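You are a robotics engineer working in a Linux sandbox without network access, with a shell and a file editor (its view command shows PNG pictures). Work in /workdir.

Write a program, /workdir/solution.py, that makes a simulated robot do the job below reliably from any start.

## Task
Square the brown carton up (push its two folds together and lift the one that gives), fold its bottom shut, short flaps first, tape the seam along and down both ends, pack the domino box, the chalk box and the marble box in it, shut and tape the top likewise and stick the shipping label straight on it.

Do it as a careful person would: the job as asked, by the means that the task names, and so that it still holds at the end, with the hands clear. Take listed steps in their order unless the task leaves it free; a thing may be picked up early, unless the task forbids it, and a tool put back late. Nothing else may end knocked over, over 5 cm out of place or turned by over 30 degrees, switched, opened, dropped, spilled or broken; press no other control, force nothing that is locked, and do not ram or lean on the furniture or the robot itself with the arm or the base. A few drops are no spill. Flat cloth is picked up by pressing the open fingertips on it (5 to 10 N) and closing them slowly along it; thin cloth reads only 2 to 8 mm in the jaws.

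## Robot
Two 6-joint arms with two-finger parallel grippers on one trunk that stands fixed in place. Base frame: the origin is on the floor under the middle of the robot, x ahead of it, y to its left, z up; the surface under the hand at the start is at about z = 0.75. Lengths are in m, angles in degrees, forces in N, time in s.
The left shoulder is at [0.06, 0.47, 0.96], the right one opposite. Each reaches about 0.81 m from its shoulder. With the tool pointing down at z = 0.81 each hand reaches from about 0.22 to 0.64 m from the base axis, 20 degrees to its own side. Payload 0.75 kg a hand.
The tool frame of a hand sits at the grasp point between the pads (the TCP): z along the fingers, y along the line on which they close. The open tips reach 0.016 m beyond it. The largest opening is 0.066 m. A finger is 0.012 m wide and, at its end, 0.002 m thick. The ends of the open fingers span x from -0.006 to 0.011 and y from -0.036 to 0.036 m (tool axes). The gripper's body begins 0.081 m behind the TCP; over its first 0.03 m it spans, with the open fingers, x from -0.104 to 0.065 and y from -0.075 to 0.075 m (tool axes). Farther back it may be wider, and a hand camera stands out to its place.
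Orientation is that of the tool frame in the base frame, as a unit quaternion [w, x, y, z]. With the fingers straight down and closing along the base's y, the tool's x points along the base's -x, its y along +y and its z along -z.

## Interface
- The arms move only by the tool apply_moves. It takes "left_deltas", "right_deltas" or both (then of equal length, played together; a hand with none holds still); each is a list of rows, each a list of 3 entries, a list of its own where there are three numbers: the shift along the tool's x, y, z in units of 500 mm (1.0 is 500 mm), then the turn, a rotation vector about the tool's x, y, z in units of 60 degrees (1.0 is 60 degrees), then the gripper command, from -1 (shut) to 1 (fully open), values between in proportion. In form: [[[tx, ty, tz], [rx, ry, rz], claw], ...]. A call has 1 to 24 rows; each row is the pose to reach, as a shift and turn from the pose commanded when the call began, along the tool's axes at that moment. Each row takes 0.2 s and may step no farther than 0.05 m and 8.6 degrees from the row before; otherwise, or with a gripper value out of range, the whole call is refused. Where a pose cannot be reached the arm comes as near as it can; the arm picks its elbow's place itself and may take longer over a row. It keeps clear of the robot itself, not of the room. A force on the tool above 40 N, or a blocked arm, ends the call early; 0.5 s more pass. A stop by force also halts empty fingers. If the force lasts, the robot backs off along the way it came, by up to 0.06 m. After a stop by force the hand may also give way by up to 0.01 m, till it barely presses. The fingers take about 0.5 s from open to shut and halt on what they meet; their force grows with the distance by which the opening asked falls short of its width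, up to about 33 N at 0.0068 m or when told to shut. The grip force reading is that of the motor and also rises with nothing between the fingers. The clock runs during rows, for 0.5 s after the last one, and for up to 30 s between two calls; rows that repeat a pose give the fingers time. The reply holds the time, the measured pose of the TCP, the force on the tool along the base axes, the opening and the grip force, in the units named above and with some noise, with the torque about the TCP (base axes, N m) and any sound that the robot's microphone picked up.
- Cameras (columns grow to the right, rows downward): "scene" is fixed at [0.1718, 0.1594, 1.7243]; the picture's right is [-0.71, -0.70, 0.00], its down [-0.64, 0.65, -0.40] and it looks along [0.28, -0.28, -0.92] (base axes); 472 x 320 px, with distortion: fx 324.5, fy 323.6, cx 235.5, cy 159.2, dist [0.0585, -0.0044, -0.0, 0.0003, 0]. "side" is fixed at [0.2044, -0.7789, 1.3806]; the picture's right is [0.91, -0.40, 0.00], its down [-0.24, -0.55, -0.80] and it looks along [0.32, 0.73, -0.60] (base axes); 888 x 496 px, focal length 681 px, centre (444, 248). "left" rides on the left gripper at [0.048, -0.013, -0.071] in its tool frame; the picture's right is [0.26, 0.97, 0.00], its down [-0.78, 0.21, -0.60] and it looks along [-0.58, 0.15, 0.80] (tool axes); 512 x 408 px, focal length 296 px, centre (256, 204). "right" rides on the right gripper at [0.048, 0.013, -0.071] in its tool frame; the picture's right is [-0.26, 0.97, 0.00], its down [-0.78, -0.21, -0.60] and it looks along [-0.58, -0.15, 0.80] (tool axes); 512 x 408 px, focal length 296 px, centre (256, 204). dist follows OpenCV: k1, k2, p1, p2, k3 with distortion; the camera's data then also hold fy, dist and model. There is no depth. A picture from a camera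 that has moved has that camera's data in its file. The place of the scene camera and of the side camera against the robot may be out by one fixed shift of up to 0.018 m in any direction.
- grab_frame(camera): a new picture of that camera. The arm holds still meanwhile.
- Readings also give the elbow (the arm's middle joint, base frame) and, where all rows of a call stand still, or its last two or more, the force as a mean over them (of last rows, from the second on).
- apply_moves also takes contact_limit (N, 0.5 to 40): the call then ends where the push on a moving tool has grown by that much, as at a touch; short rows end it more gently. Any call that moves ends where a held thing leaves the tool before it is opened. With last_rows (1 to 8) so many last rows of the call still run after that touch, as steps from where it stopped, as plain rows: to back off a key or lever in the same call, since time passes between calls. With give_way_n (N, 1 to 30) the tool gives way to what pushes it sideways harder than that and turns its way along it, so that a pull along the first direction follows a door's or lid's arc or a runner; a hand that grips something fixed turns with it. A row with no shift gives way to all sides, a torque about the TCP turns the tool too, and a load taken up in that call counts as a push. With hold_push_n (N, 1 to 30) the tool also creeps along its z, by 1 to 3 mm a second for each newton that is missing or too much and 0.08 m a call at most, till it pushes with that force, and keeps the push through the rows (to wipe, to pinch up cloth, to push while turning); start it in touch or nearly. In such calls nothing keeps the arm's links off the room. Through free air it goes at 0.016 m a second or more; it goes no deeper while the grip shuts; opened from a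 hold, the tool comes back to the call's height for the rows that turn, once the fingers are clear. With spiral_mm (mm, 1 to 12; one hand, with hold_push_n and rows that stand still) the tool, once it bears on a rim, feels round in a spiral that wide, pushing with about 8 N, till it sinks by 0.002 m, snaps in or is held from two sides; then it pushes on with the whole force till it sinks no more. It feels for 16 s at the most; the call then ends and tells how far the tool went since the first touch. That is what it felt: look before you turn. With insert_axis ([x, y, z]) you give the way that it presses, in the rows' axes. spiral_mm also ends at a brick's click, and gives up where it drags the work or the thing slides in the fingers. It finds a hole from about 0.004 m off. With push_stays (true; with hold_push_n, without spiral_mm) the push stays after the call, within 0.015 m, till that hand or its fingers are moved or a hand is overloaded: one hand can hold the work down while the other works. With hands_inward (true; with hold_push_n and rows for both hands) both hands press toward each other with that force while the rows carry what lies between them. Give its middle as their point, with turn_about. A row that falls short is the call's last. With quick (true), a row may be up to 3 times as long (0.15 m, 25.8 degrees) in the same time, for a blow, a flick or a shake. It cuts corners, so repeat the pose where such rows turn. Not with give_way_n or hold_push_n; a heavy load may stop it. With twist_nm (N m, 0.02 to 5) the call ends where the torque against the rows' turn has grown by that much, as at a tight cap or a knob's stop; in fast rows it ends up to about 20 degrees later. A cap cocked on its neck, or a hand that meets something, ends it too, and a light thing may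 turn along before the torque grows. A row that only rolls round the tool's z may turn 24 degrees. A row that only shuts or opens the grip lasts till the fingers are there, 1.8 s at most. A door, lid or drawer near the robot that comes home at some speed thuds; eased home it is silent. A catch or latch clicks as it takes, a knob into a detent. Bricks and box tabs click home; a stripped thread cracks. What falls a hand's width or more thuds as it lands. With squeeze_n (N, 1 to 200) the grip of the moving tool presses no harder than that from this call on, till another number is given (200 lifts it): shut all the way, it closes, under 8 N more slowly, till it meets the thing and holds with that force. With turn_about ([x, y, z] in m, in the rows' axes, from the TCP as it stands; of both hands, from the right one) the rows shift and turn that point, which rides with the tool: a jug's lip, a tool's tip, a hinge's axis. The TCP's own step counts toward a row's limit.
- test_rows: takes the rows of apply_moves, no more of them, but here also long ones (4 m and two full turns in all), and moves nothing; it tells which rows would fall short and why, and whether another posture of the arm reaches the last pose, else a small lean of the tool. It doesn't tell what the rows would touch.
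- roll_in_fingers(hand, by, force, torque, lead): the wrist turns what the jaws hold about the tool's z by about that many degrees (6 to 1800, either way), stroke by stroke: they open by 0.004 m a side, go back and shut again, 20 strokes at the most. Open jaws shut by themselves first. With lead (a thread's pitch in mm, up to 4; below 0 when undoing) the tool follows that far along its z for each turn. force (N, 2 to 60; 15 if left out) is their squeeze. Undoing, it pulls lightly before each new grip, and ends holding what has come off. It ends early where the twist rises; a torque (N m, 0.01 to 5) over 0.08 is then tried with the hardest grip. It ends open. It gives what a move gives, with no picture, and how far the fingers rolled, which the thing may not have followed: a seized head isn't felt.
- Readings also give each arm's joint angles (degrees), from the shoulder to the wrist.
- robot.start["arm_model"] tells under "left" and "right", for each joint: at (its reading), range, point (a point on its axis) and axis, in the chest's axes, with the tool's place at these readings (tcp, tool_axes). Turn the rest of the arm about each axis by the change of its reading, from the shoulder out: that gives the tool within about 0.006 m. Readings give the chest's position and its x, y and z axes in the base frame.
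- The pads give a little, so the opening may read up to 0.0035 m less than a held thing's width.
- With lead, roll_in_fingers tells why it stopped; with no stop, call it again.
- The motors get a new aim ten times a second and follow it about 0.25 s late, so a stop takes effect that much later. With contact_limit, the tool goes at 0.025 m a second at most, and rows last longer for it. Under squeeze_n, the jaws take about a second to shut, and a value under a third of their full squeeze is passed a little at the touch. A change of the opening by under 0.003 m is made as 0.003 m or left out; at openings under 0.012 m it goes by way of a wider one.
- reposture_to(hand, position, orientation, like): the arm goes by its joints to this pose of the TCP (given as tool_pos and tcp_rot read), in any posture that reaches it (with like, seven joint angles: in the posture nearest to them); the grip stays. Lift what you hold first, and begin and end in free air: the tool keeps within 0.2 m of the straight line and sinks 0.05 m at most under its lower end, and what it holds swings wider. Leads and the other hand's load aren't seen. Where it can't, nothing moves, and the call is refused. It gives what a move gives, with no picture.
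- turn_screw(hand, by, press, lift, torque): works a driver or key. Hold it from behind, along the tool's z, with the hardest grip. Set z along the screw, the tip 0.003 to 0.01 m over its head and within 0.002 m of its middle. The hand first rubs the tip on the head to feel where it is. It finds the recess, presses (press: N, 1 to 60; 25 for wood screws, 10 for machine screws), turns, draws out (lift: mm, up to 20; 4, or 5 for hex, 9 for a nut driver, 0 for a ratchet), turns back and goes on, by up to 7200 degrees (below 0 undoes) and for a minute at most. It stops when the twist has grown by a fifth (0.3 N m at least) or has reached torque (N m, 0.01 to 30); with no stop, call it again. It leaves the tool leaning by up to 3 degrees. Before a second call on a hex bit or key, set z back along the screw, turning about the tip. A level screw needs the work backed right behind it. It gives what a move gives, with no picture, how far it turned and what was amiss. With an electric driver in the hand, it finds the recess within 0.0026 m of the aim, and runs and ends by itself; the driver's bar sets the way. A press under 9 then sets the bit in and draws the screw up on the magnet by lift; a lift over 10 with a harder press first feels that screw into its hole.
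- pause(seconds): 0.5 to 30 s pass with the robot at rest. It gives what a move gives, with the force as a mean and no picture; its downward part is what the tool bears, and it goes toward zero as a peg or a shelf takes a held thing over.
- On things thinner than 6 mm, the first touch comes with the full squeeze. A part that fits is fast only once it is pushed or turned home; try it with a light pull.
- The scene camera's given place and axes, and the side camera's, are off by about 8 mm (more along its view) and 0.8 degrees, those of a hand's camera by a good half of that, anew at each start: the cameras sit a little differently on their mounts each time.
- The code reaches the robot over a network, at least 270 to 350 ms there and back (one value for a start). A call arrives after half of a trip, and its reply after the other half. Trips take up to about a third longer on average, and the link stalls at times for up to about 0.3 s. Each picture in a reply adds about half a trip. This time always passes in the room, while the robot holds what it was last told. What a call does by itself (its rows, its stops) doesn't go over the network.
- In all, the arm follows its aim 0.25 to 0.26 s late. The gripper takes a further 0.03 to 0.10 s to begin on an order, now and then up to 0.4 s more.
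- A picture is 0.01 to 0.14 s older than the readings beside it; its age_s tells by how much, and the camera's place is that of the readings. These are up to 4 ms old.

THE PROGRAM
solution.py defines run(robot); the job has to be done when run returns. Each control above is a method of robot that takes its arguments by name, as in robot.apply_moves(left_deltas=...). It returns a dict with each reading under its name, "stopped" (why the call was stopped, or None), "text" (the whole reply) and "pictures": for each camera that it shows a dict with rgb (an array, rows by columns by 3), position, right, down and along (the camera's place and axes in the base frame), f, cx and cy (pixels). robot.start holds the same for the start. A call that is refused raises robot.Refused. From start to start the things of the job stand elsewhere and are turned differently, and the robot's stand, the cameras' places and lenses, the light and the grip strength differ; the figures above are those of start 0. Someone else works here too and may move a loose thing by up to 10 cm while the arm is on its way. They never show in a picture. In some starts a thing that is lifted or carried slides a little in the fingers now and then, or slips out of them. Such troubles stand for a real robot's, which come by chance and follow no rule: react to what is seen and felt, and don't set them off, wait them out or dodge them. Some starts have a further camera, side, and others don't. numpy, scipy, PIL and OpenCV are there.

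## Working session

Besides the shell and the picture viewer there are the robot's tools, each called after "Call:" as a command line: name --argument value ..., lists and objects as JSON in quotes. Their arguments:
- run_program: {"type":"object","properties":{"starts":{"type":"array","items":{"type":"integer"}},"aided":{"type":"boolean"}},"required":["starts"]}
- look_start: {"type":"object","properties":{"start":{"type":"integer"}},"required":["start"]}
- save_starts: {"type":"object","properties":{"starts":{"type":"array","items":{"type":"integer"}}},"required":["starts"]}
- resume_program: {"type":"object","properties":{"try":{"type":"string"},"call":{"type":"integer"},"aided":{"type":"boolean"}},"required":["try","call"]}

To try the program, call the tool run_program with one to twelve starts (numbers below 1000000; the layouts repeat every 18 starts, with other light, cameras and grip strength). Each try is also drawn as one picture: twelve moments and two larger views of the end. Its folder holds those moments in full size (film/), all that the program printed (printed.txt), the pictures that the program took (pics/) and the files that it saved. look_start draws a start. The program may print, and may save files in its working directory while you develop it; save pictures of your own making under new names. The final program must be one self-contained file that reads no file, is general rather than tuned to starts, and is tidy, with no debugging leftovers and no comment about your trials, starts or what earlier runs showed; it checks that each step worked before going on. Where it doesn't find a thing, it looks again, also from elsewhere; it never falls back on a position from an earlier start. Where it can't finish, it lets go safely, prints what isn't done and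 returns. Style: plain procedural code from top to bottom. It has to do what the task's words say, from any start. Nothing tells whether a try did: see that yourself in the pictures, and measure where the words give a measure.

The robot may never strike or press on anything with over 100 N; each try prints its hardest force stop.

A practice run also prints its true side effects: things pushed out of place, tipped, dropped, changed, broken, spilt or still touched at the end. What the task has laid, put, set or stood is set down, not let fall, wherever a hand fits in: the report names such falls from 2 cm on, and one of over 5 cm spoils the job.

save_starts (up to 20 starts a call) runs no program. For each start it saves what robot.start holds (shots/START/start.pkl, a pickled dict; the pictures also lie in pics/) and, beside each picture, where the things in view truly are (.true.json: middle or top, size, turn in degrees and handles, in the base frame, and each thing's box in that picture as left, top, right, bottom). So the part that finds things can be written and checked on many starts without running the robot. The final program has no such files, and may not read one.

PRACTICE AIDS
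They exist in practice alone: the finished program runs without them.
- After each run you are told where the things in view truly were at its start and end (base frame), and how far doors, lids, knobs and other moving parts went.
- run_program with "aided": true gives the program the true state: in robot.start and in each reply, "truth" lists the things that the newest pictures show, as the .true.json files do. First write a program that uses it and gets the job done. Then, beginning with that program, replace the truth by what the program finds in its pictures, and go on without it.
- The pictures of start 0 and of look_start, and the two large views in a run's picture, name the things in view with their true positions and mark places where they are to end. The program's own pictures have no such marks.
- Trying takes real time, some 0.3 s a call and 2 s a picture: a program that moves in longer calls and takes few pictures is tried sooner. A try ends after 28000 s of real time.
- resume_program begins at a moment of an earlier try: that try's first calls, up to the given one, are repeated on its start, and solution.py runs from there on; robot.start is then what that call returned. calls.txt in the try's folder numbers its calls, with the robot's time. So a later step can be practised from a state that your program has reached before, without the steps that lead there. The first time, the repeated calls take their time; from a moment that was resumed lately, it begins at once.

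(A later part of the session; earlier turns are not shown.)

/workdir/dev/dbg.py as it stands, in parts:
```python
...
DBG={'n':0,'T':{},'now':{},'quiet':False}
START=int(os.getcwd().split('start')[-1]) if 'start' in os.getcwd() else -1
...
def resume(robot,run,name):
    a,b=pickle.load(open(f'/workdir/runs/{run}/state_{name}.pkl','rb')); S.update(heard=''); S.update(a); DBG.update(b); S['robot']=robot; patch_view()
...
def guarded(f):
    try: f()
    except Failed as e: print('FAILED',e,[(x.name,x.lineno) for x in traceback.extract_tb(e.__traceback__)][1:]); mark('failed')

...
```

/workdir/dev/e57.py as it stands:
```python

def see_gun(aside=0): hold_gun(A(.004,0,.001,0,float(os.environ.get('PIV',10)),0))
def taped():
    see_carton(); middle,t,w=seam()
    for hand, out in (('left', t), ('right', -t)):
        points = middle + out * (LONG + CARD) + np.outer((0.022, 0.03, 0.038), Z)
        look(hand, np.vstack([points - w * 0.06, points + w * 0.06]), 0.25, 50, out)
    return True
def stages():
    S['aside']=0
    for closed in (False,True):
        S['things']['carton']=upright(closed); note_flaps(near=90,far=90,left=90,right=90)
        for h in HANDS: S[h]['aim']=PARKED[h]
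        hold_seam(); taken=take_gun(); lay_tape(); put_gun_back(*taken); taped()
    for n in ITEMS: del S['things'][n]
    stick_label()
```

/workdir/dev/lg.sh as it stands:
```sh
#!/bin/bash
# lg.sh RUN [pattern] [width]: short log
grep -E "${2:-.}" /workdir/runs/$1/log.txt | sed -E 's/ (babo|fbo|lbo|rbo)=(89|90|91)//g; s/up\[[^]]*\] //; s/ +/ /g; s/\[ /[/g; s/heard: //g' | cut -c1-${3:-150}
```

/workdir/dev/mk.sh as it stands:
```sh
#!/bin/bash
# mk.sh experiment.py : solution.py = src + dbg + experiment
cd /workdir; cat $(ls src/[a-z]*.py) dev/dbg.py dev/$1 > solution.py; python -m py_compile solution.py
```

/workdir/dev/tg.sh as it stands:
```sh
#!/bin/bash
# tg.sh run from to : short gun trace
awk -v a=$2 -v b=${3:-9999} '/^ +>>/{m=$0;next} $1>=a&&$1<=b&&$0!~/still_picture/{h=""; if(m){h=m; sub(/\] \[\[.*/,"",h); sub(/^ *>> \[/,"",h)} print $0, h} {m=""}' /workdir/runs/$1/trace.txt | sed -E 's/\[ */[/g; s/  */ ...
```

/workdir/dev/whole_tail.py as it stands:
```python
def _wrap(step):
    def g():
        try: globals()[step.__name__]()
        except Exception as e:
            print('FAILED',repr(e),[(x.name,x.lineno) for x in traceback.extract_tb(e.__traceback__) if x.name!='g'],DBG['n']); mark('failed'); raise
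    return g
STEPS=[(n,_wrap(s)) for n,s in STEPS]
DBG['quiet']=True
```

```bash
cd /workdir; cat dev/e68.py | tail -8; cat runs/098_start31/marks.txt | head -8; cat dev/full.py > dev/e68.py; cat >> dev/e68.py <<'E'
def run(robot):
    resume(robot,{31:'098_start31',25:'098_start25',42:'098_start42',24:'087_start24'}[START],'fold_long_flaps1'); DBG['quiet']=True
    guarded(tape_seam)
E
PIV=-3 GRASP=21 python dev/dry.py e57.py $(cut -d' ' -f1-2 dev/all.txt) 2>&1 | tail -5 | cut -c1-200; bash dev/mk.sh e68.py
```

```text
    for name,step in STEPS[first:]:
        globals()[step.__name__]()
    for h in HANDS: park(h)
    print('DONE')
logged('slide_flat',lambda r,g:'%s %s'%(np.round(g[:4],3),cstate()))
logged('roll_tape',lambda r,a,b,p:'%s %s %s %s'%(np.round(A(*b[:2])*1000),r is not None and round(norm(r),1),S['heard'],gtext()))
def run(robot):
    resume(robot,'087_start%d'%START,'fold_long_flaps1'); DBG['quiet']=True; guarded(tape_seam); print(open('log.txt').read()[:1900])
survey1 38 t 50 cpu 18
square_up1 98 t 205 cpu 35
stand_carton1 128 t 272 cpu 42
stand_on_flaps1 128 t 272 cpu 42
fold_short_flaps1 136 t 296 cpu 42
fold_long_flaps1 170 t 365 cpu 43
take_gun1 186 t 408 cpu 44
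put_gun_back1 233 t 528 cpu 47
  File "<string>", line 206, in lay_tape
  File "<string>", line 173, in start_tape
  File "<string>", line 154, in roll_tape
  File "<string>", line 144, in roll_to
KeyError: 'shut'
```

```bash
cd /workdir; grep -n "see_gun" dev/*.py | grep -v "^dev/e[0-9]*.py.*logged" | head
```

```text
dev/e57.py:2:def see_gun(aside=0): hold_gun(A(.004,0,.001,0,float(os.environ.get('PIV',10)),0))
dev/e66.py:39:    see_gun(); mark('gun')
dev/e66.py:43:            see_gun()
dev/e67.py:40:    see_gun(); mark('gun')
dev/e67.py:55:    mark('half'); see_gun()
dev/e69d.py:23:logged('see_gun',lambda *a:'%s piv %.1f %s'%(np.round(S['right']['point']*1000,1),np.degrees(np.arcsin(S['right']['held'][1][2,0])),gtext()))
dev/full.py:23:logged('see_gun',lambda *a:'%s piv %.1f %s'%(np.round(S['right']['point']*1000,1),np.degrees(np.arcsin(S['right']['held'][1][2,0])),gtext()))
dev/mocks.py:22:def see_gun(*a): pass
dev/q12.py:9:    line=[q for q in open(f"runs/{s['run']}/log.txt") if q.startswith('%d see_gun'%s['n'])][0]
dev/q24.py:3:# collect all see_gun shots with truth from runs >=093
```

Call:
resume_program --try "098_start31" --call 170 --aided true

```text
start 31: the program ran to its end; ended at 552 s after 75 calls; force stops 0; side effects: none; picture: runs/100_start31/film.png
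truly, at the start (base frame, m): brown carton middle [0.401, -0.146, 0.752], turned -75.0 degrees; domino box middle [0.317, 0.08, 0.773], turned -92.0 degrees; brown carton inside top [0.358, -0.157, 0.828], turned -75.0 degrees; chalk box middle [0.407, 0.057, 0.77], turned -85.0 degrees; marble box middle [0.409, 0.168, 0.778], turned -81.0 degrees; shipping label middle [0.532, 0.086, 0.831], turned -89.0 degrees; black packing board middle [0.431, 0.118, 0.753], turned -89.0 degrees; label feeder middle [0.558, 0.086, 0.793], turned -89.0 degrees; brown carton left bottom flap middle [0.31, -0.133, 0.758], turned to 0.0 degrees (shut 90.0, open 0.0); brown carton front bottom flap middle [0.315, -0.168, 0.752], turned to 0.0 degrees (shut 90.0, open 0.0); brown carton left wall middle [0.392, -0.112, 0.758], turned to 2.0 degrees (shut 90.0, open 0.0); brown carton back bottom flap middle [0.352, -0.313, 0.761], turned to 0.0 degrees (shut 90.0, open 0.0); brown carton left top flap middle [0.474, -0.091, 0.758], turned to 0.0 degrees (shut 90.0, open 0.0); brown carton back wall middle [0.438, -0.291, 0.761], turned to 178.0 degrees (shut 90.0, open 0.0); brown carton front top flap middle [0.487, -0.124, 0.752], turned to 0.0 degrees (shut 90.0, open 0.0); brown carton back top flap middle [0.524, -0.269, 0.761], turned to 0.0 degrees (shut 90.0, open 0.0)
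truly, at the end (base frame, m): brown carton middle [0.351, -0.226, 0.876], turned -25.0 degrees; domino box middle [0.317, 0.08, 0.773], turned -92.0 degrees; brown carton inside top [0.382, -0.156, 0.921], turned -25.0 degrees; chalk box middle [0.407, 0.057, 0.77], turned -85.0 degrees; marble box middle [0.409, 0.168, 0.778], turned -81.0 degrees; shipping label middle [0.532, 0.086, 0.831], turned -89.0 degrees; brown carton left bottom flap middle [0.317, -0.128, 0.923], turned to 90.0 degrees (shut 90.0, open 0.0); brown carton left wall middle [0.283, -0.11, 0.876], turned to 87.9 degrees (shut 90.0, open 0.0); brown carton right bottom flap middle [0.452, -0.187, 0.923], turned to 90.0 degrees (shut 90.0, open 0.0); brown carton right wall middle [0.487, -0.204, 0.876], turned to 87.9 degrees (shut 90.0, open 0.0); brown carton front bottom flap middle [0.366, -0.191, 0.927], turned to 90.2 degrees (shut 90.0, open 0.0); brown carton back bottom flap middle [0.403, -0.123, 0.927], turned to 90.3 degrees (shut 90.0, open 0.0); brown carton left top flap middle [0.283, -0.11, 0.792], turned to -0.0 degrees (shut 90.0, open 0.0); brown carton right top flap middle [0.486, -0.204, 0.792], turned to -0.0 degrees (shut 90.0, open 0.0); carton leaflet middle [0.76, -0.272, 0.883], turned -93.0 degrees; brown carton back wall middle [0.419, -0.088, 0.876], turned to 92.1 degrees (shut 90.0, open 0.0)
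truly, parts that move: brown carton left bottom flap turns from 90 (shut) to 0 (open) degrees: 0 at the start, 0 to 109 on the way, 90 at the end; brown carton front bottom flap turns from 90 (shut) to 0 (open) degrees: 0 at the start, -1.5 to 90.3 on the way, 90.2 at the end; brown carton left wall turns from 90 (shut) to 0 (open) degrees: 2 at the start, 2 to 135 on the way, 87.9 at the end; brown carton back bottom flap turns from 90 (shut) to 0 (open) degrees: 0 at the start, -2.4 to 90.3 on the way, 90.3 at the end; brown carton left top flap turns from 90 (shut) to 0 (open) degrees: 0 at the start, 0 to 0 on the way, -0 at the end; brown carton back wall turns from 90 (shut) to 0 (open) degrees: 178 at the start, 45 to 178 on the way, 92.1 at the end; brown carton front top flap turns from 90 (shut) to 0 (open) degrees: 0 at the start, -0.2 to 7 on the way, 0.4 at the end; brown carton back top flap turns from 90 (shut) to 0 (open) degrees: 0 at the start, -3.7 to 3 on the way, 2 at the end
```

```bash
cd /workdir; sed -i '2s/$/; S["right"]["shut"]=gap("right")/' dev/e57.py; sed -i "22s/pass/S['right']['shut']=gap('right')/" dev/mocks.py; bash dev/tg.sh 100_start31 190 226 200 | grep -v -E ' L \['; bash dev/lg.sh 100_start31 'see_gun|taped|tape_shown' 200
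```

```text
190 start_tape R [586 -239 1046] e[2 0 3] F[1 1 -1] g22.0 | 385 -156 876 y-24.8 piv-4 inp0 tool[187 28 -17] carton[-146 -5 -6] 
191 roll_to R [571 -237 1044] e[0 -1 2] F[12 -1 -8] g23.8 | 385 -156 876 y-24.8 piv-4 inp-8 tool[190 1 -17] carton[-126 -9 -7] 
192 roll_to R [569 -236 1082] e[-1 1 -1] F[4 -1 -8] g25.3 | 385 -156 876 y-24.8 piv-4 inp-13 tool[192 -16 -15] carton[-126 -10 28] 
193 roll_to R [569 -237 1046] e[0 0 3] F[5 -1 -1] g26.0 | 385 -156 876 y-24.8 piv-3 inp-15 tool[191 -23 -15] carton[-127 -9 -9] 'rip'
194 roll_to R [568 -238 1081] e[-1 1 -2] F[4 -2 -8] g27.8 | 384 -156 876 y-24.8 piv-3 inp-20 tool[189 -38 -15] carton[-128 -11 25] 'rip'
195 start_tape R [569 -239 1097] e[0 0 -2] F[5 -2 -10] g28.0 | 384 -156 877 y-24.8 piv-3 inp-20 tool[190 -40 -15] carton[-126 -11 41] 'rip'
196 start_tape R [576 -234 1135] e[1 1 0] F[-1 0 -8] g21.7 | 385 -156 876 y-24.8 piv-1 inp1 tool[196 32 -8] carton[-129 3 76] 
199 start_tape R [557 -229 1155] e[2 0 1] F[11 2 -5] g21.7 | 385 -156 876 y-24.8 piv-1 inp0 tool[197 28 -7] carton[-132 -3 87] 
200 start_tape R [472 -187 1155] e[2 1 -1] F[7 2 -4] g21.7 | 385 -156 876 y-24.8 piv-1 inp1 tool[198 32 -8] carton[-95 0 78] 
201 start_tape R [471 -187 1141] e[1 1 1] F[1 1 9] g21.7 | 385 -156 876 y-24.7 piv-2 inp1 tool[197 33 -9] carton[-94 0 64] 'rip'
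202 roll_to R [471 -187 1141] e[1 1 1] F[7 1 10] g21.7 | 385 -156 876 y-24.7 piv-2 inp1 tool[197 33 -9] carton[-94 -1 64] 
203 roll_to R [384 -151 1139] e[2 -2 1] F[5 0 5] g21.7 | 385 -156 876 y-24.7 piv-2 inp0 tool[198 29 -9] carton[-32 -5 65] 'rip, rip'
209 roll_to R [382 -150 1138] e[0 -1 0] F[-3 -2 5] g21.7 | 385 -156 876 y-24.7 piv-2 inp-1 tool[198 27 -9] carton[-32 -4 65] 
210 roll_to R [253 -93 1120] e[35 -15 -1] F[4 4 3] g22.7 | 385 -156 876 y-24.7 piv-1 inp-4 tool[200 14 -7] carton[58 -4 65] 'rip, rip, rip'
211 roll_to R [218 -79 1117] e[0 -1 -4] F[3 1 6] g22.7 | 385 -156 876 y-24.7 piv-2 inp-4 tool[200 15 -8] carton[89 -6 64] 'rip'
212 roll_to R [179 -60 1100] e[1 1 -13] F[1 -1 -1] g22.5 | 385 -156 876 y-24.7 piv-1 inp5 tool[196 44 -6] carton[160 -7 35] 'rip'
213 cut_tape R [163 -53 1114] e[0 0 2] F[0 -6 -7] g22.5 | 385 -156 876 y-24.7 piv-1 inp5 tool[198 46 -5] carton[143 3 62] 
214 cut_tape R [127 -37 1087] e[0 0 3] F[1 -2 -2] g22.5 | 385 -156 876 y-24.7 piv-1 inp5 tool[198 46 -5] carton[151 3 57] 
215 cut_tape R [130 -37 1051] e[0 1 3] F[-1 1 0] g22.5 | 385 -156 876 y-24.7 piv-1 inp5 tool[198 46 -5] carton[147 4 22] 
216 roll_to R [142 -42 1049] e[-1 2 0] F[-3 8 -6] g25.5 | 385 -156 876 y-24.7 piv-0 inp15 tool[188 81 -4] carton[127 5 24] 
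217 roll_to R [143 -43 1015] e[0 1 4] F[-4 3 1] g27.0 | 385 -156 876 y-24.8 piv-1 inp19 tool[183 92 -7] carton[126 3 -10] 'rip'
218 cut_tape R [158 -49 1025] e[1 1 0] F[-4 8 -7] g27.0 | 385 -156 876 y-24.7 piv-1 inp19 tool[183 93 -7] carton[126 0 -15] 
219 cut_tape R [171 -56 1038] e[-2 2 1] F[-5 9 -8] g27.0 | 385 -156 876 y-24.7 piv-2 inp19 tool[181 94 -10] carton[128 -1 -11] 'snap'
220 cut_tape R [170 -55 1061] e[-1 2 -2] F[0 1 -9] g25.0 | 385 -157 876 y-24.7 piv1 inp14 tool[190 73 -1] carton[205 6 -16] 
221 cut_tape R [203 -70 1186] e[-1 1 -2] F[-1 0 -8] g24.5 | 385 -157 876 y-24.6 piv1 inp12 tool[194 66 0] carton[177 5 107] 
224 put_gun_back R [551 -471 1288] e[1 -1 2] F[1 1 -1] g22.0 | G piv-5 inp1 tool[204 36 -16] carton[-290 -178 210] 
225 reposture | G piv-5 inp1 tool[203 35 -15] carton[-261 -190 354] 
226 put_gun_back R [544 -438 1196] e[118 110 185] F[8 0 -2] g21.7 | 385 -157 876 y-24.6 piv-4 inp-0 tool[195 36 -13] carton[-258 -162 516] 
189 see_gun [186.3 34.5 -7.8] piv -1.7 G piv-5 inp0 tool[187 28 -20] carton[-156 15 130]
198 see_gun [196.5 34.5 -1. ] piv -0.3 G piv-1 inp0 tool[196 28 -6] carton[-132 5 75]
242 tape_shown [80, 75, 77]
245 tape_shown [61, 60, 57]
245 tape_shown [56, 63, 64, 64, 65, 65, 64, 45, 45, 46, 47, 47, 48, 49, 47, 47, 46, 46, 49, 51, 52]
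245 taped True
```

```bash
cd /workdir; for r in runs/098_start*; do echo -n "$(basename $r): "; grep -E 'lay_tape' $r/trace.txt | awk '/cut_tape/&&!f{f=1;print last; n=0} f&&n<6&&/cut_tape/{print;n++} !/cut_tape/{f=0} {last=$0}' | sed -E 's/\[ */[/g; s/ +/ /g; s/.*inp([-0-9]+).*carton\[([-0-9]+) [-0-9]+ ([-0-9]+).*/(\2,\3|\1)/' | tr '\n' ' '; echo; done
```

```text
098_start25: (93,63|-3) (154,40|2) (136,71|2) (149,68|2) (143,32|2) (126,29|14) (127,-6|18) (93,64|-2) (145,44|1) (134,68|1) (145,67|1) (144,33|1) (126,31|11) (127,-8|16) 
098_start31: (53,64|-12) (84,65|-12) (119,61|1) (130,56|2) (127,22|2) (126,3|19) (126,-30|22) (54,65|-11) (88,65|-11) (118,62|1) (126,61|1) (127,25|1) (127,4|20) (125,-29|22) 
098_start36: (85,65|-5) (136,44|-1) (133,66|-0) (143,66|-1) (138,31|-1) (126,26|6) (126,-8|9) (95,64|-2) (136,46|-1) (133,71|-1) (143,69|-2) (139,35|-1) (127,33|4) (128,-5|8) 
098_start37: (91,64|-2) (134,46|-1) (130,71|-1) (141,73|-1) (138,36|-1) (126,30|6) (128,-4|10) (95,63|-2) (135,48|-1) (134,67|-1) (142,70|-1) (139,37|-1) (126,30|6) (127,-7|9) 
098_start40: (91,64|-1) (131,45|-0) (127,72|-0) (139,69|0) (135,35|0) (126,28|6) (125,-8|10) (98,63|-0) (136,48|-0) (133,72|0) (141,71|-0) (140,36|-0) (126,34|5) (126,-5|8) 
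098_start41: 
098_start42: (83,64|-4) (150,37|3) (138,63|2) (149,62|3) (144,27|2) (126,25|12) (126,-9|16) (89,65|-3) (154,37|3) (142,63|3) (151,59|3) (147,25|3) (127,26|13) (127,-12|16) 
098_start43: (80,65|-5) (114,62|-4) (128,65|1) (140,66|1) (136,33|0) (126,22|9) (125,-13|12) (94,64|-2) (136,48|-1) (131,68|-1) (142,70|-1) (141,36|-0) (126,28|8) (127,-8|11) 
```

```bash
cd /workdir; rm -rf dev/src_101; cp -r src dev/src_101; cat dev/full.py dev/whole_tail.py > dev/e56.py; cat dev/e64.py | tail -15; (timeout 560 python dev/dry.py e64.py 098_start42:survey1 2>&1 | tail -5 | cut -c1-200); bash dev/mk.sh e56.py
```

```text
def stages():
    DBG['worst']={}
    for n,s in STEPS[1:]: s()
    say('   ',{k:(round(v[0]),v[1]) for k,v in DBG['worst'].items() if v[0]<12})
       right chalk box [ 0.36  -0.25   0.791  0.   ] lean 0 camera -1
       left marble box [  0.285  -0.02    0.75  -30.   ] lean 0 camera 1
       right marble box [ 0.468 -0.25   0.757  0.   ] lean 27 camera -1
    {'lim': (10, 'look:24'), 'r:trunk': (9, 'carry_carton:60'), 'l:label': (0, 'set_grip:342')}
    ok, robot time 1013 cpu 22
```

Call:
run_program --starts '[59,60,49,44,56,57,45,53,54,55,46,47]' --aided true

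```text
start 59: the program ran to its end; ended at 1402 s after 631 calls; force stops 0; side effects: none; picture: runs/101_start59/film.png
truly, at the start (base frame, m): brown carton middle [0.494, -0.171, 0.752], turned -60.0 degrees; domino box middle [0.432, 0.07, 0.773], turned -87.0 degrees; brown carton inside top [0.455, -0.193, 0.828], turned -60.0 degrees; chalk box middle [0.524, 0.055, 0.77], turned -80.0 degrees; marble box middle [0.517, 0.164, 0.778], turned -76.0 degrees; shipping label middle [0.645, 0.093, 0.831], turned -84.0 degrees; brown carton front bottom flap middle [0.417, -0.215, 0.752], turned to 0.0 degrees (shut 90.0, open 0.0); brown carton left bottom flap middle [0.403, -0.183, 0.758], turned to 0.0 degrees (shut 90.0, open 0.0); brown carton back bottom flap middle [0.492, -0.345, 0.761], turned to 0.0 degrees (shut 90.0, open 0.0); brown carton left wall middle [0.477, -0.14, 0.758], turned to 2.0 degrees (shut 90.0, open 0.0); brown carton back wall middle [0.569, -0.301, 0.761], turned to 178.0 degrees (shut 90.0, open 0.0); brown carton left top flap middle [0.55, -0.098, 0.758], turned to 0.0 degrees (shut 90.0, open 0.0); brown carton front top flap middle [0.571, -0.127, 0.752], turned to 0.0 degrees (shut 90.0, open 0.0); brown carton back top flap middle [0.646, -0.256, 0.761], turned to 0.0 degrees (shut 90.0, open 0.0)
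truly, at the end (base frame, m): brown carton middle [0.381, -0.242, 0.802], turned 151.0 degrees; domino box middle [0.391, -0.157, 0.774], turned -29.0 degrees; brown carton inside top [0.418, -0.175, 0.758], turned 151.0 degrees; chalk box middle [0.387, -0.157, 0.805], turned 151.0 degrees; shipping label middle [0.645, 0.093, 0.831], turned -84.0 degrees; brown carton front top flap middle [0.399, -0.209, 0.853], turned to 90.2 degrees (shut 90.0, open 0.0); brown carton right top flap middle [0.353, -0.139, 0.849], turned to 90.0 degrees (shut 90.0, open 0.0); brown carton left top flap middle [0.482, -0.211, 0.849], turned to 90.0 degrees (shut 90.0, open 0.0); brown carton back top flap middle [0.436, -0.141, 0.853], turned to 90.3 degrees (shut 90.0, open 0.0); brown carton front bottom flap middle [0.399, -0.209, 0.752], turned to 90.0 degrees (shut 90.0, open 0.0); brown carton right wall middle [0.32, -0.121, 0.802], turned to 89.6 degrees (shut 90.0, open 0.0); brown carton left wall middle [0.516, -0.229, 0.802], turned to 89.6 degrees (shut 90.0, open 0.0); brown carton left bottom flap middle [0.482, -0.211, 0.755], turned to 89.7 degrees (shut 90.0, open 0.0); brown carton back wall middle [0.454, -0.107, 0.802], turned to 90.4 degrees (shut 90.0, open 0.0); brown carton back bottom flap middle [0.436, -0.141, 0.752], turned to 90.0 degrees (shut 90.0, open 0.0); black packing board middle [0.542, 0.117, 0.753], turned -84.0 degrees
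truly, parts that move: brown carton front bottom flap turns from 90 (shut) to 0 (open) degrees: 0 at the start, -1.5 to 90.3 on the way, 90 at the end; brown carton left bottom flap turns from 90 (shut) to 0 (open) degrees: 0 at the start, 0 to 109.5 on the way, 89.7 at the end; brown carton back bottom flap turns from 90 (shut) to 0 (open) degrees: 0 at the start, -1.8 to 90.3 on the way, 90 at the end; brown carton left wall turns from 90 (shut) to 0 (open) degrees: 2 at the start, 2 to 135 on the way, 89.6 at the end; brown carton back wall turns from 90 (shut) to 0 (open) degrees: 178 at the start, 45 to 178 on the way, 90.4 at the end; brown carton left top flap turns from 90 (shut) to 0 (open) degrees: 0 at the start, 0 to 103.7 on the way, 90 at the end; brown carton front top flap turns from 90 (shut) to 0 (open) degrees: 0 at the start, -63.5 to 90.3 on the way, 90.2 at the end; brown carton back top flap turns from 90 (shut) to 0 (open) degrees: 0 at the start, -56.3 to 90.3 on the way, 90.3 at the end
FAILED Failed('the label was not found') [('stick_label', 2269), ('take_label', 2231), ('reach_for', 1185), ('still_there', 1166), ('find', 1089)] 629
Not done: sticking the label on. Reason: the label was not found.

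start 60: the program ran to its end; ended at 1835 s after 806 calls; force stops 0; side effects: none; picture: runs/101_start60/film.png
truly, at the start (base frame, m): brown carton middle [0.438, -0.065, 0.752], turned -86.0 degrees; domino box middle [0.582, 0.37, 0.773], turned 103.0 degrees; brown carton inside top [0.393, -0.068, 0.828], turned -86.0 degrees; chalk box middle [0.489, 0.37, 0.77], turned 110.0 degrees; marble box middle [0.514, 0.262, 0.778], turned 114.0 degrees; shipping label middle [0.375, 0.312, 0.831], turned 106.0 degrees; brown carton left bottom flap middle [0.351, -0.036, 0.758], turned to 0.0 degrees (shut 90.0, open 0.0); brown carton front bottom flap middle [0.349, -0.071, 0.752], turned to 0.0 degrees (shut 90.0, open 0.0); brown carton left wall middle [0.435, -0.03, 0.758], turned to 2.0 degrees (shut 90.0, open 0.0); brown carton back bottom flap middle [0.36, -0.221, 0.761], turned to 0.0 degrees (shut 90.0, open 0.0); label feeder middle [0.35, 0.305, 0.793], turned 106.0 degrees; brown carton back wall middle [0.448, -0.215, 0.761], turned to 178.0 degrees (shut 90.0, open 0.0); brown carton left top flap middle [0.52, -0.024, 0.758], turned to 0.0 degrees (shut 90.0, open 0.0); brown carton front top flap middle [0.526, -0.059, 0.752], turned to 0.0 degrees (shut 90.0, open 0.0); brown carton back top flap middle [0.537, -0.209, 0.761], turned to 0.0 degrees (shut 90.0, open 0.0); black packing board middle [0.481, 0.305, 0.753], turned 106.0 degrees
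truly, at the end (base frame, m): brown carton middle [0.422, -0.107, 0.802], turned -27.0 degrees; domino box middle [0.356, -0.159, 0.774], turned 153.0 degrees; brown carton inside top [0.387, -0.175, 0.758], turned -27.0 degrees; chalk box middle [0.358, -0.157, 0.805], turned -28.0 degrees; marble box middle [0.454, -0.208, 0.78], turned -27.0 degrees; shipping label middle [0.399, -0.147, 0.855], turned -116.0 degrees; label feeder middle [0.35, 0.305, 0.793], turned 106.0 degrees; brown carton back top flap middle [0.366, -0.208, 0.853], turned to 90.2 degrees (shut 90.0, open 0.0); brown carton back wall middle [0.349, -0.242, 0.802], turned to 89.1 degrees (shut 90.0, open 0.0); brown carton left top flap middle [0.32, -0.141, 0.849], turned to 89.9 degrees (shut 90.0, open 0.0); brown carton right top flap middle [0.451, -0.208, 0.849], turned to 89.9 degrees (shut 90.0, open 0.0); brown carton front top flap middle [0.404, -0.141, 0.853], turned to 90.2 degrees (shut 90.0, open 0.0); red tape gun middle [0.449, -0.469, 0.785], turned 19.0 degrees; green side board middle [0.421, -0.475, 0.753], turned -86.0 degrees; brown carton back bottom flap middle [0.366, -0.208, 0.752], turned to 90.0 degrees (shut 90.0, open 0.0); brown carton left wall middle [0.286, -0.123, 0.802], turned to 90.9 degrees (shut 90.0, open 0.0)
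truly, parts that move: brown carton left bottom flap turns from 90 (shut) to 0 (open) degrees: 0 at the start, 0 to 102.3 on the way, 89.7 at the end; brown carton front bottom flap turns from 90 (shut) to 0 (open) degrees: 0 at the start, 0 to 90.3 on the way, 90 at the end; brown carton left wall turns from 90 (shut) to 0 (open) degrees: 2 at the start, 2 to 135 on the way, 90.9 at the end; brown carton back bottom flap turns from 90 (shut) to 0 (open) degrees: 0 at the start, -2.1 to 90.3 on the way, 90 at the end; brown carton back wall turns from 90 (shut) to 0 (open) degrees: 178 at the start, 45 to 178 on the way, 89.1 at the end; brown carton left top flap turns from 90 (shut) to 0 (open) degrees: 0 at the start, 0 to 101.7 on the way, 89.9 at the end; brown carton front top flap turns from 90 (shut) to 0 (open) degrees: 0 at the start, -60.1 to 90.3 on the way, 90.2 at the end; brown carton back top flap turns from 90 (shut) to 0 (open) degrees: 0 at the start, -66.5 to 90.3 on the way, 90.2 at the end
The carton is packed, taped and labelled.

start 49: the program ran to its end; ended at 141 s after 81 calls; force stops 1, the hardest at 40 N; side effects: none; picture: runs/101_start49/film.png
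truly, at the start (base frame, m): brown carton middle [0.401, -0.146, 0.752], turned -75.0 degrees; domino box middle [0.317, 0.08, 0.773], turned -92.0 degrees; brown carton inside top [0.358, -0.157, 0.828], turned -75.0 degrees; chalk box middle [0.407, 0.057, 0.77], turned -85.0 degrees; marble box middle [0.409, 0.168, 0.778], turned -81.0 degrees; shipping label middle [0.532, 0.086, 0.831], turned -89.0 degrees; brown carton front bottom flap middle [0.315, -0.168, 0.752], turned to 0.0 degrees (shut 90.0, open 0.0); brown carton left wall middle [0.392, -0.112, 0.758], turned to 2.0 degrees (shut 90.0, open 0.0); brown carton left bottom flap middle [0.31, -0.133, 0.758], turned to 0.0 degrees (shut 90.0, open 0.0); brown carton back wall middle [0.438, -0.291, 0.761], turned to 178.0 degrees (shut 90.0, open 0.0); brown carton back bottom flap middle [0.352, -0.313, 0.761], turned to 0.0 degrees (shut 90.0, open 0.0); brown carton left top flap middle [0.474, -0.091, 0.758], turned to 0.0 degrees (shut 90.0, open 0.0); brown carton front top flap middle [0.487, -0.124, 0.752], turned to 0.0 degrees (shut 90.0, open 0.0); black packing board middle [0.431, 0.118, 0.753], turned -89.0 degrees; brown carton right wall middle [0.447, -0.325, 0.754], turned to 2.0 degrees (shut 90.0, open 0.0); brown carton right bottom flap middle [0.365, -0.346, 0.754], turned to -0.0 degrees (shut 90.0, open 0.0)
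truly, at the end (base frame, m): brown carton middle [0.398, -0.151, 0.752], turned -82.0 degrees; domino box middle [0.317, 0.08, 0.773], turned -92.0 degrees; brown carton inside top [0.353, -0.157, 0.828], turned -82.0 degrees; chalk box middle [0.407, 0.057, 0.77], turned -85.0 degrees; marble box middle [0.409, 0.168, 0.778], turned -81.0 degrees; shipping label middle [0.532, 0.086, 0.831], turned -89.0 degrees; brown carton back bottom flap middle [0.329, -0.312, 0.761], turned to 0.0 degrees (shut 90.0, open 0.0); brown carton right bottom flap middle [0.338, -0.346, 0.754], turned to -0.0 degrees (shut 90.0, open 0.0); brown carton back wall middle [0.417, -0.3, 0.761], turned to 178.0 degrees (shut 90.0, open 0.0); brown carton right wall middle [0.422, -0.335, 0.754], turned to 2.0 degrees (shut 90.0, open 0.0); brown carton front bottom flap middle [0.309, -0.163, 0.752], turned to 0.0 degrees (shut 90.0, open 0.0); brown carton right top flap middle [0.506, -0.324, 0.754], turned to -0.0 degrees (shut 90.0, open 0.0); brown carton back top flap middle [0.505, -0.288, 0.761], turned to 0.0 degrees (shut 90.0, open 0.0); brown carton left bottom flap middle [0.309, -0.128, 0.758], turned to 0.0 degrees (shut 90.0, open 0.0); red tape gun middle [0.426, -0.594, 0.785], turned 12.0 degrees; brown carton left wall middle [0.393, -0.116, 0.758], turned to 2.0 degrees (shut 90.0, open 0.0)
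truly, parts that move: brown carton front bottom flap turns from 90 (shut) to 0 (open) degrees: 0 at the start, 0 to 0 on the way, 0 at the end; brown carton left wall turns from 90 (shut) to 0 (open) degrees: 2 at the start, 2 to 2 on the way, 2 at the end; brown carton left bottom flap turns from 90 (shut) to 0 (open) degrees: 0 at the start, 0 to 0 on the way, 0 at the end; brown carton back wall turns from 90 (shut) to 0 (open) degrees: 178 at the start, 178 to 178 on the way, 178 at the end; brown carton back bottom flap turns from 90 (shut) to 0 (open) degrees: 0 at the start, 0 to 0 on the way, 0 at the end; brown carton left top flap turns from 90 (shut) to 0 (open) degrees: 0 at the start, 0 to 0 on the way, 0 at the end; brown carton front top flap turns from 90 (shut) to 0 (open) degrees: 0 at the start, 0 to 0 on the way, 0 at the end; brown carton right wall turns from 90 (shut) to 0 (open) degrees: 2 at the start, 2 to 2 on the way, 2 at the end
FAILED Failed('the right arm is held up on its way') [('square_up', 1407), ('open_carton', 1348), ('come_to_folds', 1258), ('still_there', 1164), ('see_carton', 1138), ('look', 1052), ('travel', 712)] 72
Not done: squaring the carton up; shutting and taping the bottom; packing the boxes; shutting and taping the top; sticking the label on. Reason: the right arm is held up on its way.

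start 44: the program ran to its end; ended at 1667 s after 713 calls; force stops 0; side effects: none; picture: runs/101_start44/film.png
truly, at the start (base frame, m): domino box middle [0.37, 0.245, 0.773], turned -92.0 degrees; brown carton inside top [0.444, -0.028, 0.828], turned -107.0 degrees; chalk box middle [0.46, 0.221, 0.77], turned -85.0 degrees; marble box middle [0.464, 0.331, 0.778], turned -81.0 degrees; shipping label middle [0.585, 0.247, 0.831], turned -89.0 degrees; brown carton back bottom flap middle [0.357, -0.158, 0.761], turned to 0.0 degrees (shut 90.0, open 0.0); brown carton front bottom flap middle [0.401, -0.015, 0.752], turned to 0.0 degrees (shut 90.0, open 0.0); brown carton left bottom flap middle [0.415, 0.018, 0.758], turned to 0.0 degrees (shut 90.0, open 0.0); black packing board middle [0.485, 0.281, 0.753], turned -89.0 degrees; brown carton right bottom flap middle [0.351, -0.193, 0.754], turned to -0.0 degrees (shut 90.0, open 0.0); brown carton back wall middle [0.442, -0.184, 0.761], turned to 178.0 degrees (shut 90.0, open 0.0); brown carton left wall middle [0.497, -0.007, 0.758], turned to 2.0 degrees (shut 90.0, open 0.0); brown carton right wall middle [0.432, -0.218, 0.754], turned to 2.0 degrees (shut 90.0, open 0.0); label feeder middle [0.611, 0.247, 0.793], turned -89.0 degrees; brown carton back top flap middle [0.527, -0.21, 0.761], turned to 0.0 degrees (shut 90.0, open 0.0); brown carton left top flap middle [0.578, -0.032, 0.758], turned to 0.0 degrees (shut 90.0, open 0.0)
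truly, at the end (base frame, m): brown carton middle [0.368, -0.247, 0.802], turned 155.0 degrees; domino box middle [0.373, -0.164, 0.774], turned 155.0 degrees; brown carton inside top [0.4, -0.178, 0.758], turned 155.0 degrees; chalk box middle [0.369, -0.161, 0.805], turned -26.0 degrees; marble box middle [0.464, -0.207, 0.78], turned -116.0 degrees; shipping label middle [0.41, -0.148, 0.855], turned -114.0 degrees; brown carton front top flap middle [0.384, -0.213, 0.853], turned to 90.2 degrees (shut 90.0, open 0.0); brown carton right top flap middle [0.332, -0.143, 0.849], turned to 89.9 degrees (shut 90.0, open 0.0); brown carton left top flap middle [0.463, -0.209, 0.849], turned to 89.9 degrees (shut 90.0, open 0.0); brown carton back top flap middle [0.411, -0.14, 0.853], turned to 90.2 degrees (shut 90.0, open 0.0); brown carton right wall middle [0.296, -0.128, 0.802], turned to 87.4 degrees (shut 90.0, open 0.0); brown carton front bottom flap middle [0.384, -0.213, 0.752], turned to 90.0 degrees (shut 90.0, open 0.0); red tape gun middle [0.484, -0.441, 0.785], turned 6.0 degrees; green side board middle [0.468, -0.455, 0.753], turned -92.0 degrees; brown carton left wall middle [0.499, -0.224, 0.802], turned to 87.4 degrees (shut 90.0, open 0.0); black packing board middle [0.485, 0.281, 0.753], turned -89.0 degrees
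truly, parts that move: brown carton back bottom flap turns from 90 (shut) to 0 (open) degrees: 0 at the start, -3.3 to 90.3 on the way, 90 at the end; brown carton front bottom flap turns from 90 (shut) to 0 (open) degrees: 0 at the start, -1.2 to 90.3 on the way, 90 at the end; brown carton left bottom flap turns from 90 (shut) to 0 (open) degrees: 0 at the start, 0 to 98.6 on the way, 89.7 at the end; brown carton right bottom flap turns from 90 (shut) to 0 (open) degrees: -0 at the start, -0 to 106.7 on the way, 89.7 at the end; brown carton back wall turns from 90 (shut) to 0 (open) degrees: 178 at the start, 45 to 178 on the way, 92.6 at the end; brown carton left wall turns from 90 (shut) to 0 (open) degrees: 2 at the start, 2 to 135 on the way, 87.4 at the end; brown carton right wall turns from 90 (shut) to 0 (open) degrees: 2 at the start, 2 to 135 on the way, 87.4 at the end; brown carton back top flap turns from 90 (shut) to 0 (open) degrees: 0 at the start, -59.3 to 90.3 on the way, 90.2 at the end
The carton is packed, taped and labelled.

start 56: the program ran to its end; ended at 1281 s after 594 calls; force stops 0; side effects: none; picture: runs/101_start56/film.png
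truly, at the start (base frame, m): brown carton middle [0.44, -0.13, 0.752], turned -105.0 degrees; domino box middle [0.317, 0.127, 0.773], turned -94.0 degrees; brown carton inside top [0.397, -0.118, 0.828], turned -105.0 degrees; chalk box middle [0.407, 0.1, 0.77], turned -87.0 degrees; marble box middle [0.414, 0.21, 0.778], turned -83.0 degrees; shipping label middle [0.532, 0.123, 0.831], turned -91.0 degrees; brown carton front bottom flap middle [0.354, -0.106, 0.752], turned to 0.0 degrees (shut 90.0, open 0.0); brown carton left bottom flap middle [0.367, -0.073, 0.758], turned to 0.0 degrees (shut 90.0, open 0.0); brown carton back bottom flap middle [0.314, -0.251, 0.761], turned to 0.0 degrees (shut 90.0, open 0.0); brown carton left wall middle [0.449, -0.096, 0.758], turned to 2.0 degrees (shut 90.0, open 0.0); brown carton back wall middle [0.4, -0.274, 0.761], turned to 178.0 degrees (shut 90.0, open 0.0); brown carton right bottom flap middle [0.309, -0.286, 0.754], turned to -0.0 degrees (shut 90.0, open 0.0); black packing board middle [0.433, 0.16, 0.753], turned -91.0 degrees; brown carton right wall middle [0.391, -0.308, 0.754], turned to 2.0 degrees (shut 90.0, open 0.0); brown carton left top flap middle [0.531, -0.118, 0.758], turned to 0.0 degrees (shut 90.0, open 0.0); brown carton front top flap middle [0.525, -0.153, 0.752], turned to 0.0 degrees (shut 90.0, open 0.0)
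truly, at the end (base frame, m): brown carton middle [0.361, -0.232, 0.802], turned 157.0 degrees; domino box middle [0.361, -0.148, 0.774], turned 157.0 degrees; brown carton inside top [0.39, -0.161, 0.758], turned 157.0 degrees; chalk box middle [0.359, -0.147, 0.805], turned -23.0 degrees; marble box middle [0.455, -0.189, 0.78], turned 67.0 degrees; shipping label middle [0.398, -0.131, 0.855], turned -110.0 degrees; brown carton front top flap middle [0.375, -0.197, 0.853], turned to 90.2 degrees (shut 90.0, open 0.0); brown carton right top flap middle [0.321, -0.131, 0.849], turned to 89.9 degrees (shut 90.0, open 0.0); brown carton left top flap middle [0.457, -0.19, 0.849], turned to 89.9 degrees (shut 90.0, open 0.0); brown carton back top flap middle [0.402, -0.124, 0.853], turned to 90.3 degrees (shut 90.0, open 0.0); brown carton front bottom flap middle [0.375, -0.197, 0.752], turned to 90.0 degrees (shut 90.0, open 0.0); brown carton right wall middle [0.286, -0.117, 0.802], turned to 88.7 degrees (shut 90.0, open 0.0); red tape gun middle [0.423, -0.539, 0.785], turned 11.0 degrees; brown carton left wall middle [0.492, -0.204, 0.802], turned to 88.7 degrees (shut 90.0, open 0.0); green side board middle [0.42, -0.554, 0.753], turned -89.0 degrees; brown carton right bottom flap middle [0.321, -0.131, 0.755], turned to 89.7 degrees (shut 90.0, open 0.0)
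truly, parts that move: brown carton front bottom flap turns from 90 (shut) to 0 (open) degrees: 0 at the start, -1.5 to 90.3 on the way, 90 at the end; brown carton left bottom flap turns from 90 (shut) to 0 (open) degrees: 0 at the start, 0 to 101.6 on the way, 89.7 at the end; brown carton back bottom flap turns from 90 (shut) to 0 (open) degrees: 0 at the start, -2.5 to 90.3 on the way, 90 at the end; brown carton left wall turns from 90 (shut) to 0 (open) degrees: 2 at the start, 2 to 135 on the way, 88.7 at the end; brown carton back wall turns from 90 (shut) to 0 (open) degrees: 178 at the start, 45 to 178 on the way, 91.3 at the end; brown carton right bottom flap turns from 90 (shut) to 0 (open) degrees: -0 at the start, -0 to 102.8 on the way, 89.7 at the end; brown carton right wall turns from 90 (shut) to 0 (open) degrees: 2 at the start, 2 to 135 on the way, 88.7 at the end; brown carton left top flap turns from 90 (shut) to 0 (open) degrees: 0 at the start, 0 to 103.4 on the way, 89.9 at the end
The carton is packed, taped and labelled.

start 57: the program ran to its end; ended at 1548 s after 659 calls; force stops 0; side effects: none; picture: runs/101_start57/film.png
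truly, at the start (base frame, m): brown carton middle [0.429, -0.058, 0.752], turned -98.0 degrees; domino box middle [0.393, 0.176, 0.773], turned -86.0 degrees; brown carton inside top [0.384, -0.052, 0.828], turned -98.0 degrees; chalk box middle [0.485, 0.162, 0.77], turned -79.0 degrees; marble box middle [0.477, 0.272, 0.778], turned -75.0 degrees; shipping label middle [0.606, 0.201, 0.831], turned -83.0 degrees; brown carton back bottom flap middle [0.32, -0.194, 0.761], turned to 0.0 degrees (shut 90.0, open 0.0); brown carton front bottom flap middle [0.341, -0.046, 0.752], turned to 0.0 degrees (shut 90.0, open 0.0); brown carton left bottom flap middle [0.349, -0.011, 0.758], turned to 0.0 degrees (shut 90.0, open 0.0); brown carton back wall middle [0.408, -0.206, 0.761], turned to 178.0 degrees (shut 90.0, open 0.0); brown carton left wall middle [0.433, -0.023, 0.758], turned to 2.0 degrees (shut 90.0, open 0.0); brown carton back top flap middle [0.496, -0.219, 0.761], turned to 0.0 degrees (shut 90.0, open 0.0); brown carton front top flap middle [0.517, -0.07, 0.752], turned to 0.0 degrees (shut 90.0, open 0.0); brown carton left top flap middle [0.518, -0.035, 0.758], turned to 0.0 degrees (shut 90.0, open 0.0); black packing board middle [0.503, 0.224, 0.753], turned -83.0 degrees; label feeder middle [0.632, 0.204, 0.793], turned -83.0 degrees
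truly, at the end (base frame, m): brown carton middle [0.368, -0.229, 0.802], turned 158.0 degrees; domino box middle [0.364, -0.144, 0.774], turned 158.0 degrees; brown carton inside top [0.396, -0.157, 0.758], turned 158.0 degrees; chalk box middle [0.363, -0.144, 0.805], turned -21.0 degrees; marble box middle [0.462, -0.185, 0.78], turned -22.0 degrees; shipping label middle [0.402, -0.127, 0.855], turned -109.0 degrees; brown carton front top flap middle [0.382, -0.193, 0.853], turned to 90.2 degrees (shut 90.0, open 0.0); brown carton right top flap middle [0.326, -0.129, 0.849], turned to 89.9 degrees (shut 90.0, open 0.0); brown carton left top flap middle [0.463, -0.185, 0.849], turned to 89.9 degrees (shut 90.0, open 0.0); brown carton back top flap middle [0.407, -0.12, 0.853], turned to 90.2 degrees (shut 90.0, open 0.0); brown carton right wall middle [0.291, -0.116, 0.802], turned to 88.7 degrees (shut 90.0, open 0.0); brown carton front bottom flap middle [0.382, -0.193, 0.752], turned to 90.0 degrees (shut 90.0, open 0.0); red tape gun middle [0.479, -0.454, 0.785], turned 11.0 degrees; green side board middle [0.463, -0.469, 0.753], turned -90.0 degrees; brown carton left wall middle [0.499, -0.198, 0.802], turned to 88.7 degrees (shut 90.0, open 0.0); brown carton left bottom flap middle [0.463, -0.185, 0.755], turned to 89.7 degrees (shut 90.0, open 0.0)
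truly, parts that move: brown carton back bottom flap turns from 90 (shut) to 0 (open) degrees: 0 at the start, -1.7 to 90.3 on the way, 90 at the end; brown carton front bottom flap turns from 90 (shut) to 0 (open) degrees: 0 at the start, -1.6 to 90.3 on the way, 90 at the end; brown carton left bottom flap turns from 90 (shut) to 0 (open) degrees: 0 at the start, 0 to 111.5 on the way, 89.7 at the end; brown carton back wall turns from 90 (shut) to 0 (open) degrees: 178 at the start, 45 to 178 on the way, 91.3 at the end; brown carton left wall turns from 90 (shut) to 0 (open) degrees: 2 at the start, 2 to 135 on the way, 88.7 at the end; brown carton back top flap turns from 90 (shut) to 0 (open) degrees: 0 at the start, -55.9 to 90.3 on the way, 90.2 at the end; brown carton front top flap turns from 90 (shut) to 0 (open) degrees: 0 at the start, -65.2 to 90.3 on the way, 90.2 at the end; brown carton left top flap turns from 90 (shut) to 0 (open) degrees: 0 at the start, -0.4 to 103.7 on the way, 89.9 at the end
The carton is packed, taped and labelled.

start 45: the program ran to its end; ended at 1339 s after 592 calls; force stops 0; side effects: none; picture: runs/101_start45/film.png
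truly, at the start (base frame, m): brown carton middle [0.416, -0.11, 0.752], turned -106.0 degrees; domino box middle [0.249, 0.155, 0.773], turned -93.0 degrees; brown carton inside top [0.373, -0.097, 0.829], turned -106.0 degrees; chalk box middle [0.339, 0.13, 0.77], turned -86.0 degrees; marble box middle [0.344, 0.24, 0.778], turned -82.0 degrees; shipping label middle [0.464, 0.155, 0.831], turned -90.0 degrees; black packing board middle [0.364, 0.19, 0.753], turned -90.0 degrees; label feeder middle [0.49, 0.155, 0.793], turned -90.0 degrees; brown carton left bottom flap middle [0.344, -0.053, 0.758], turned to 0.0 degrees (shut 90.0, open 0.0); brown carton front bottom flap middle [0.33, -0.086, 0.752], turned to 0.1 degrees (shut 90.0, open 0.0); brown carton left wall middle [0.425, -0.076, 0.759], turned to 2.0 degrees (shut 90.0, open 0.0); brown carton back bottom flap middle [0.29, -0.23, 0.761], turned to 0.0 degrees (shut 90.0, open 0.0); brown carton back wall middle [0.375, -0.254, 0.761], turned to 178.0 degrees (shut 90.0, open 0.0); brown carton left top flap middle [0.507, -0.099, 0.759], turned to 0.0 degrees (shut 90.0, open 0.0); brown carton front top flap middle [0.501, -0.134, 0.752], turned to 0.0 degrees (shut 90.0, open 0.0); brown carton right bottom flap middle [0.284, -0.265, 0.755], turned to 0.0 degrees (shut 90.0, open 0.0)
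truly, at the end (base frame, m): brown carton middle [0.363, -0.229, 0.802], turned 158.0 degrees; domino box middle [0.363, -0.144, 0.774], turned 158.0 degrees; brown carton inside top [0.392, -0.158, 0.758], turned 158.0 degrees; chalk box middle [0.361, -0.145, 0.805], turned -22.0 degrees; marble box middle [0.457, -0.186, 0.78], turned 68.0 degrees; shipping label middle [0.402, -0.124, 0.855], turned -110.0 degrees; brown carton front top flap middle [0.377, -0.193, 0.853], turned to 90.2 degrees (shut 90.0, open 0.0); red tape gun middle [0.361, -0.474, 0.785], turned 11.0 degrees; brown carton right top flap middle [0.323, -0.129, 0.849], turned to 89.9 degrees (shut 90.0, open 0.0); green side board middle [0.364, -0.49, 0.753], turned -90.0 degrees; brown carton left top flap middle [0.459, -0.186, 0.849], turned to 89.9 degrees (shut 90.0, open 0.0); brown carton back top flap middle [0.404, -0.121, 0.853], turned to 90.2 degrees (shut 90.0, open 0.0); black packing board middle [0.364, 0.19, 0.753], turned -90.0 degrees; brown carton front bottom flap middle [0.377, -0.193, 0.752], turned to 90.0 degrees (shut 90.0, open 0.0); brown carton right wall middle [0.287, -0.115, 0.802], turned to 88.8 degrees (shut 90.0, open 0.0); brown carton left wall middle [0.494, -0.199, 0.802], turned to 88.8 degrees (shut 90.0, open 0.0)
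truly, parts that move: brown carton left bottom flap turns from 90 (shut) to 0 (open) degrees: 0 at the start, 0 to 110.7 on the way, 89.7 at the end; brown carton front bottom flap turns from 90 (shut) to 0 (open) degrees: 0.1 at the start, -1.5 to 90.3 on the way, 90 at the end; brown carton left wall turns from 90 (shut) to 0 (open) degrees: 2 at the start, 2 to 135 on the way, 88.8 at the end; brown carton back bottom flap turns from 90 (shut) to 0 (open) degrees: 0 at the start, -2 to 90.3 on the way, 90 at the end; brown carton back wall turns from 90 (shut) to 0 (open) degrees: 178 at the start, 45 to 178 on the way, 91.2 at the end; brown carton left top flap turns from 90 (shut) to 0 (open) degrees: 0 at the start, 0 to 104.7 on the way, 89.9 at the end; brown carton front top flap turns from 90 (shut) to 0 (open) degrees: 0 at the start, -65.2 to 90.3 on the way, 90.2 at the end; brown carton right bottom flap turns from 90 (shut) to 0 (open) degrees: 0 at the start, 0 to 102.2 on the way, 89.7 at the end
The carton is packed, taped and labelled.

start 53: the program ran to its end; ended at 974 s after 463 calls; force stops 0; side effects: none; picture: runs/101_start53/film.png
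truly, at the start (base frame, m): brown carton middle [0.336, -0.197, 0.752], turned -83.0 degrees; domino box middle [0.254, 0.068, 0.773], turned -89.0 degrees; brown carton inside top [0.292, -0.203, 0.828], turned -83.0 degrees; chalk box middle [0.345, 0.048, 0.77], turned -82.0 degrees; marble box middle [0.343, 0.159, 0.778], turned -78.0 degrees; shipping label middle [0.468, 0.081, 0.831], turned -86.0 degrees; black packing board middle [0.366, 0.11, 0.753], turned -86.0 degrees; brown carton left wall middle [0.332, -0.162, 0.758], turned to 2.0 degrees (shut 90.0, open 0.0); brown carton left top flap middle [0.416, -0.152, 0.758], turned to 0.0 degrees (shut 90.0, open 0.0); brown carton front top flap middle [0.424, -0.186, 0.752], turned to 0.0 degrees (shut 90.0, open 0.0); label feeder middle [0.494, 0.083, 0.793], turned -86.0 degrees; brown carton left bottom flap middle [0.247, -0.173, 0.758], turned to 0.0 degrees (shut 90.0, open 0.0); brown carton back wall middle [0.354, -0.346, 0.761], turned to 178.0 degrees (shut 90.0, open 0.0); brown carton front bottom flap middle [0.248, -0.208, 0.752], turned to 0.0 degrees (shut 90.0, open 0.0); brown carton back top flap middle [0.443, -0.335, 0.761], turned to 0.0 degrees (shut 90.0, open 0.0); brown carton back bottom flap middle [0.266, -0.357, 0.761], turned to 0.0 degrees (shut 90.0, open 0.0)
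truly, at the end (base frame, m): brown carton middle [0.406, -0.341, 0.802], turned -179.0 degrees; domino box middle [0.253, 0.054, 0.773], turned -89.0 degrees; brown carton inside top [0.404, -0.265, 0.758], turned -179.0 degrees; chalk box middle [0.345, 0.049, 0.77], turned -82.0 degrees; marble box middle [0.343, 0.159, 0.778], turned -78.0 degrees; shipping label middle [0.468, 0.081, 0.831], turned -86.0 degrees; brown carton right top flap middle [0.292, -0.267, 0.887], turned to 1.3 degrees (shut 90.0, open 0.0); brown carton front top flap middle [0.406, -0.361, 0.886], turned to -31.2 degrees (shut 90.0, open 0.0); brown carton right wall middle [0.291, -0.267, 0.802], turned to 89.0 degrees (shut 90.0, open 0.0); brown carton back top flap middle [0.4, -0.169, 0.886], turned to -29.9 degrees (shut 90.0, open 0.0); brown carton right bottom flap middle [0.329, -0.266, 0.756], turned to 89.9 degrees (shut 90.0, open 0.0); brown carton left top flap middle [0.515, -0.262, 0.887], turned to 0.5 degrees (shut 90.0, open 0.0); brown carton front bottom flap middle [0.405, -0.303, 0.752], turned to 90.2 degrees (shut 90.0, open 0.0); brown carton back wall middle [0.4, -0.188, 0.802], turned to 91.0 degrees (shut 90.0, open 0.0); brown carton back bottom flap middle [0.401, -0.226, 0.752], turned to 90.2 degrees (shut 90.0, open 0.0); red tape gun middle [0.367, -0.576, 0.785], turned 10.0 degrees
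truly, parts that move: brown carton left wall turns from 90 (shut) to 0 (open) degrees: 2 at the start, 2 to 135 on the way, 89 at the end; brown carton left top flap turns from 90 (shut) to 0 (open) degrees: 0 at the start, -0.4 to 0.5 on the way, 0.5 at the end; brown carton front top flap turns from 90 (shut) to 0 (open) degrees: 0 at the start, -64.5 to 7.9 on the way, -31.2 at the end; brown carton left bottom flap turns from 90 (shut) to 0 (open) degrees: 0 at the start, 0 to 109.1 on the way, 89.9 at the end; brown carton back wall turns from 90 (shut) to 0 (open) degrees: 178 at the start, 45 to 178 on the way, 91 at the end; brown carton front bottom flap turns from 90 (shut) to 0 (open) degrees: 0 at the start, -1.5 to 90.3 on the way, 90.2 at the end; brown carton back top flap turns from 90 (shut) to 0 (open) degrees: 0 at the start, -62.1 to 2.1 on the way, -29.9 at the end; brown carton back bottom flap turns from 90 (shut) to 0 (open) degrees: 0 at the start, -1.5 to 90.3 on the way, 90.2 at the end
FAILED Failed('the domino box is not in the carton') [('fill', 2294), ('pack', 2164), ('check', 20)] 459
Not done: packing the boxes; shutting and taping the top; sticking the label on. Reason: the domino box is not in the carton.

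start 54: the program ran to its end; ended at 1301 s after 603 calls; force stops 0; side effects: none; picture: runs/101_start54/film.png
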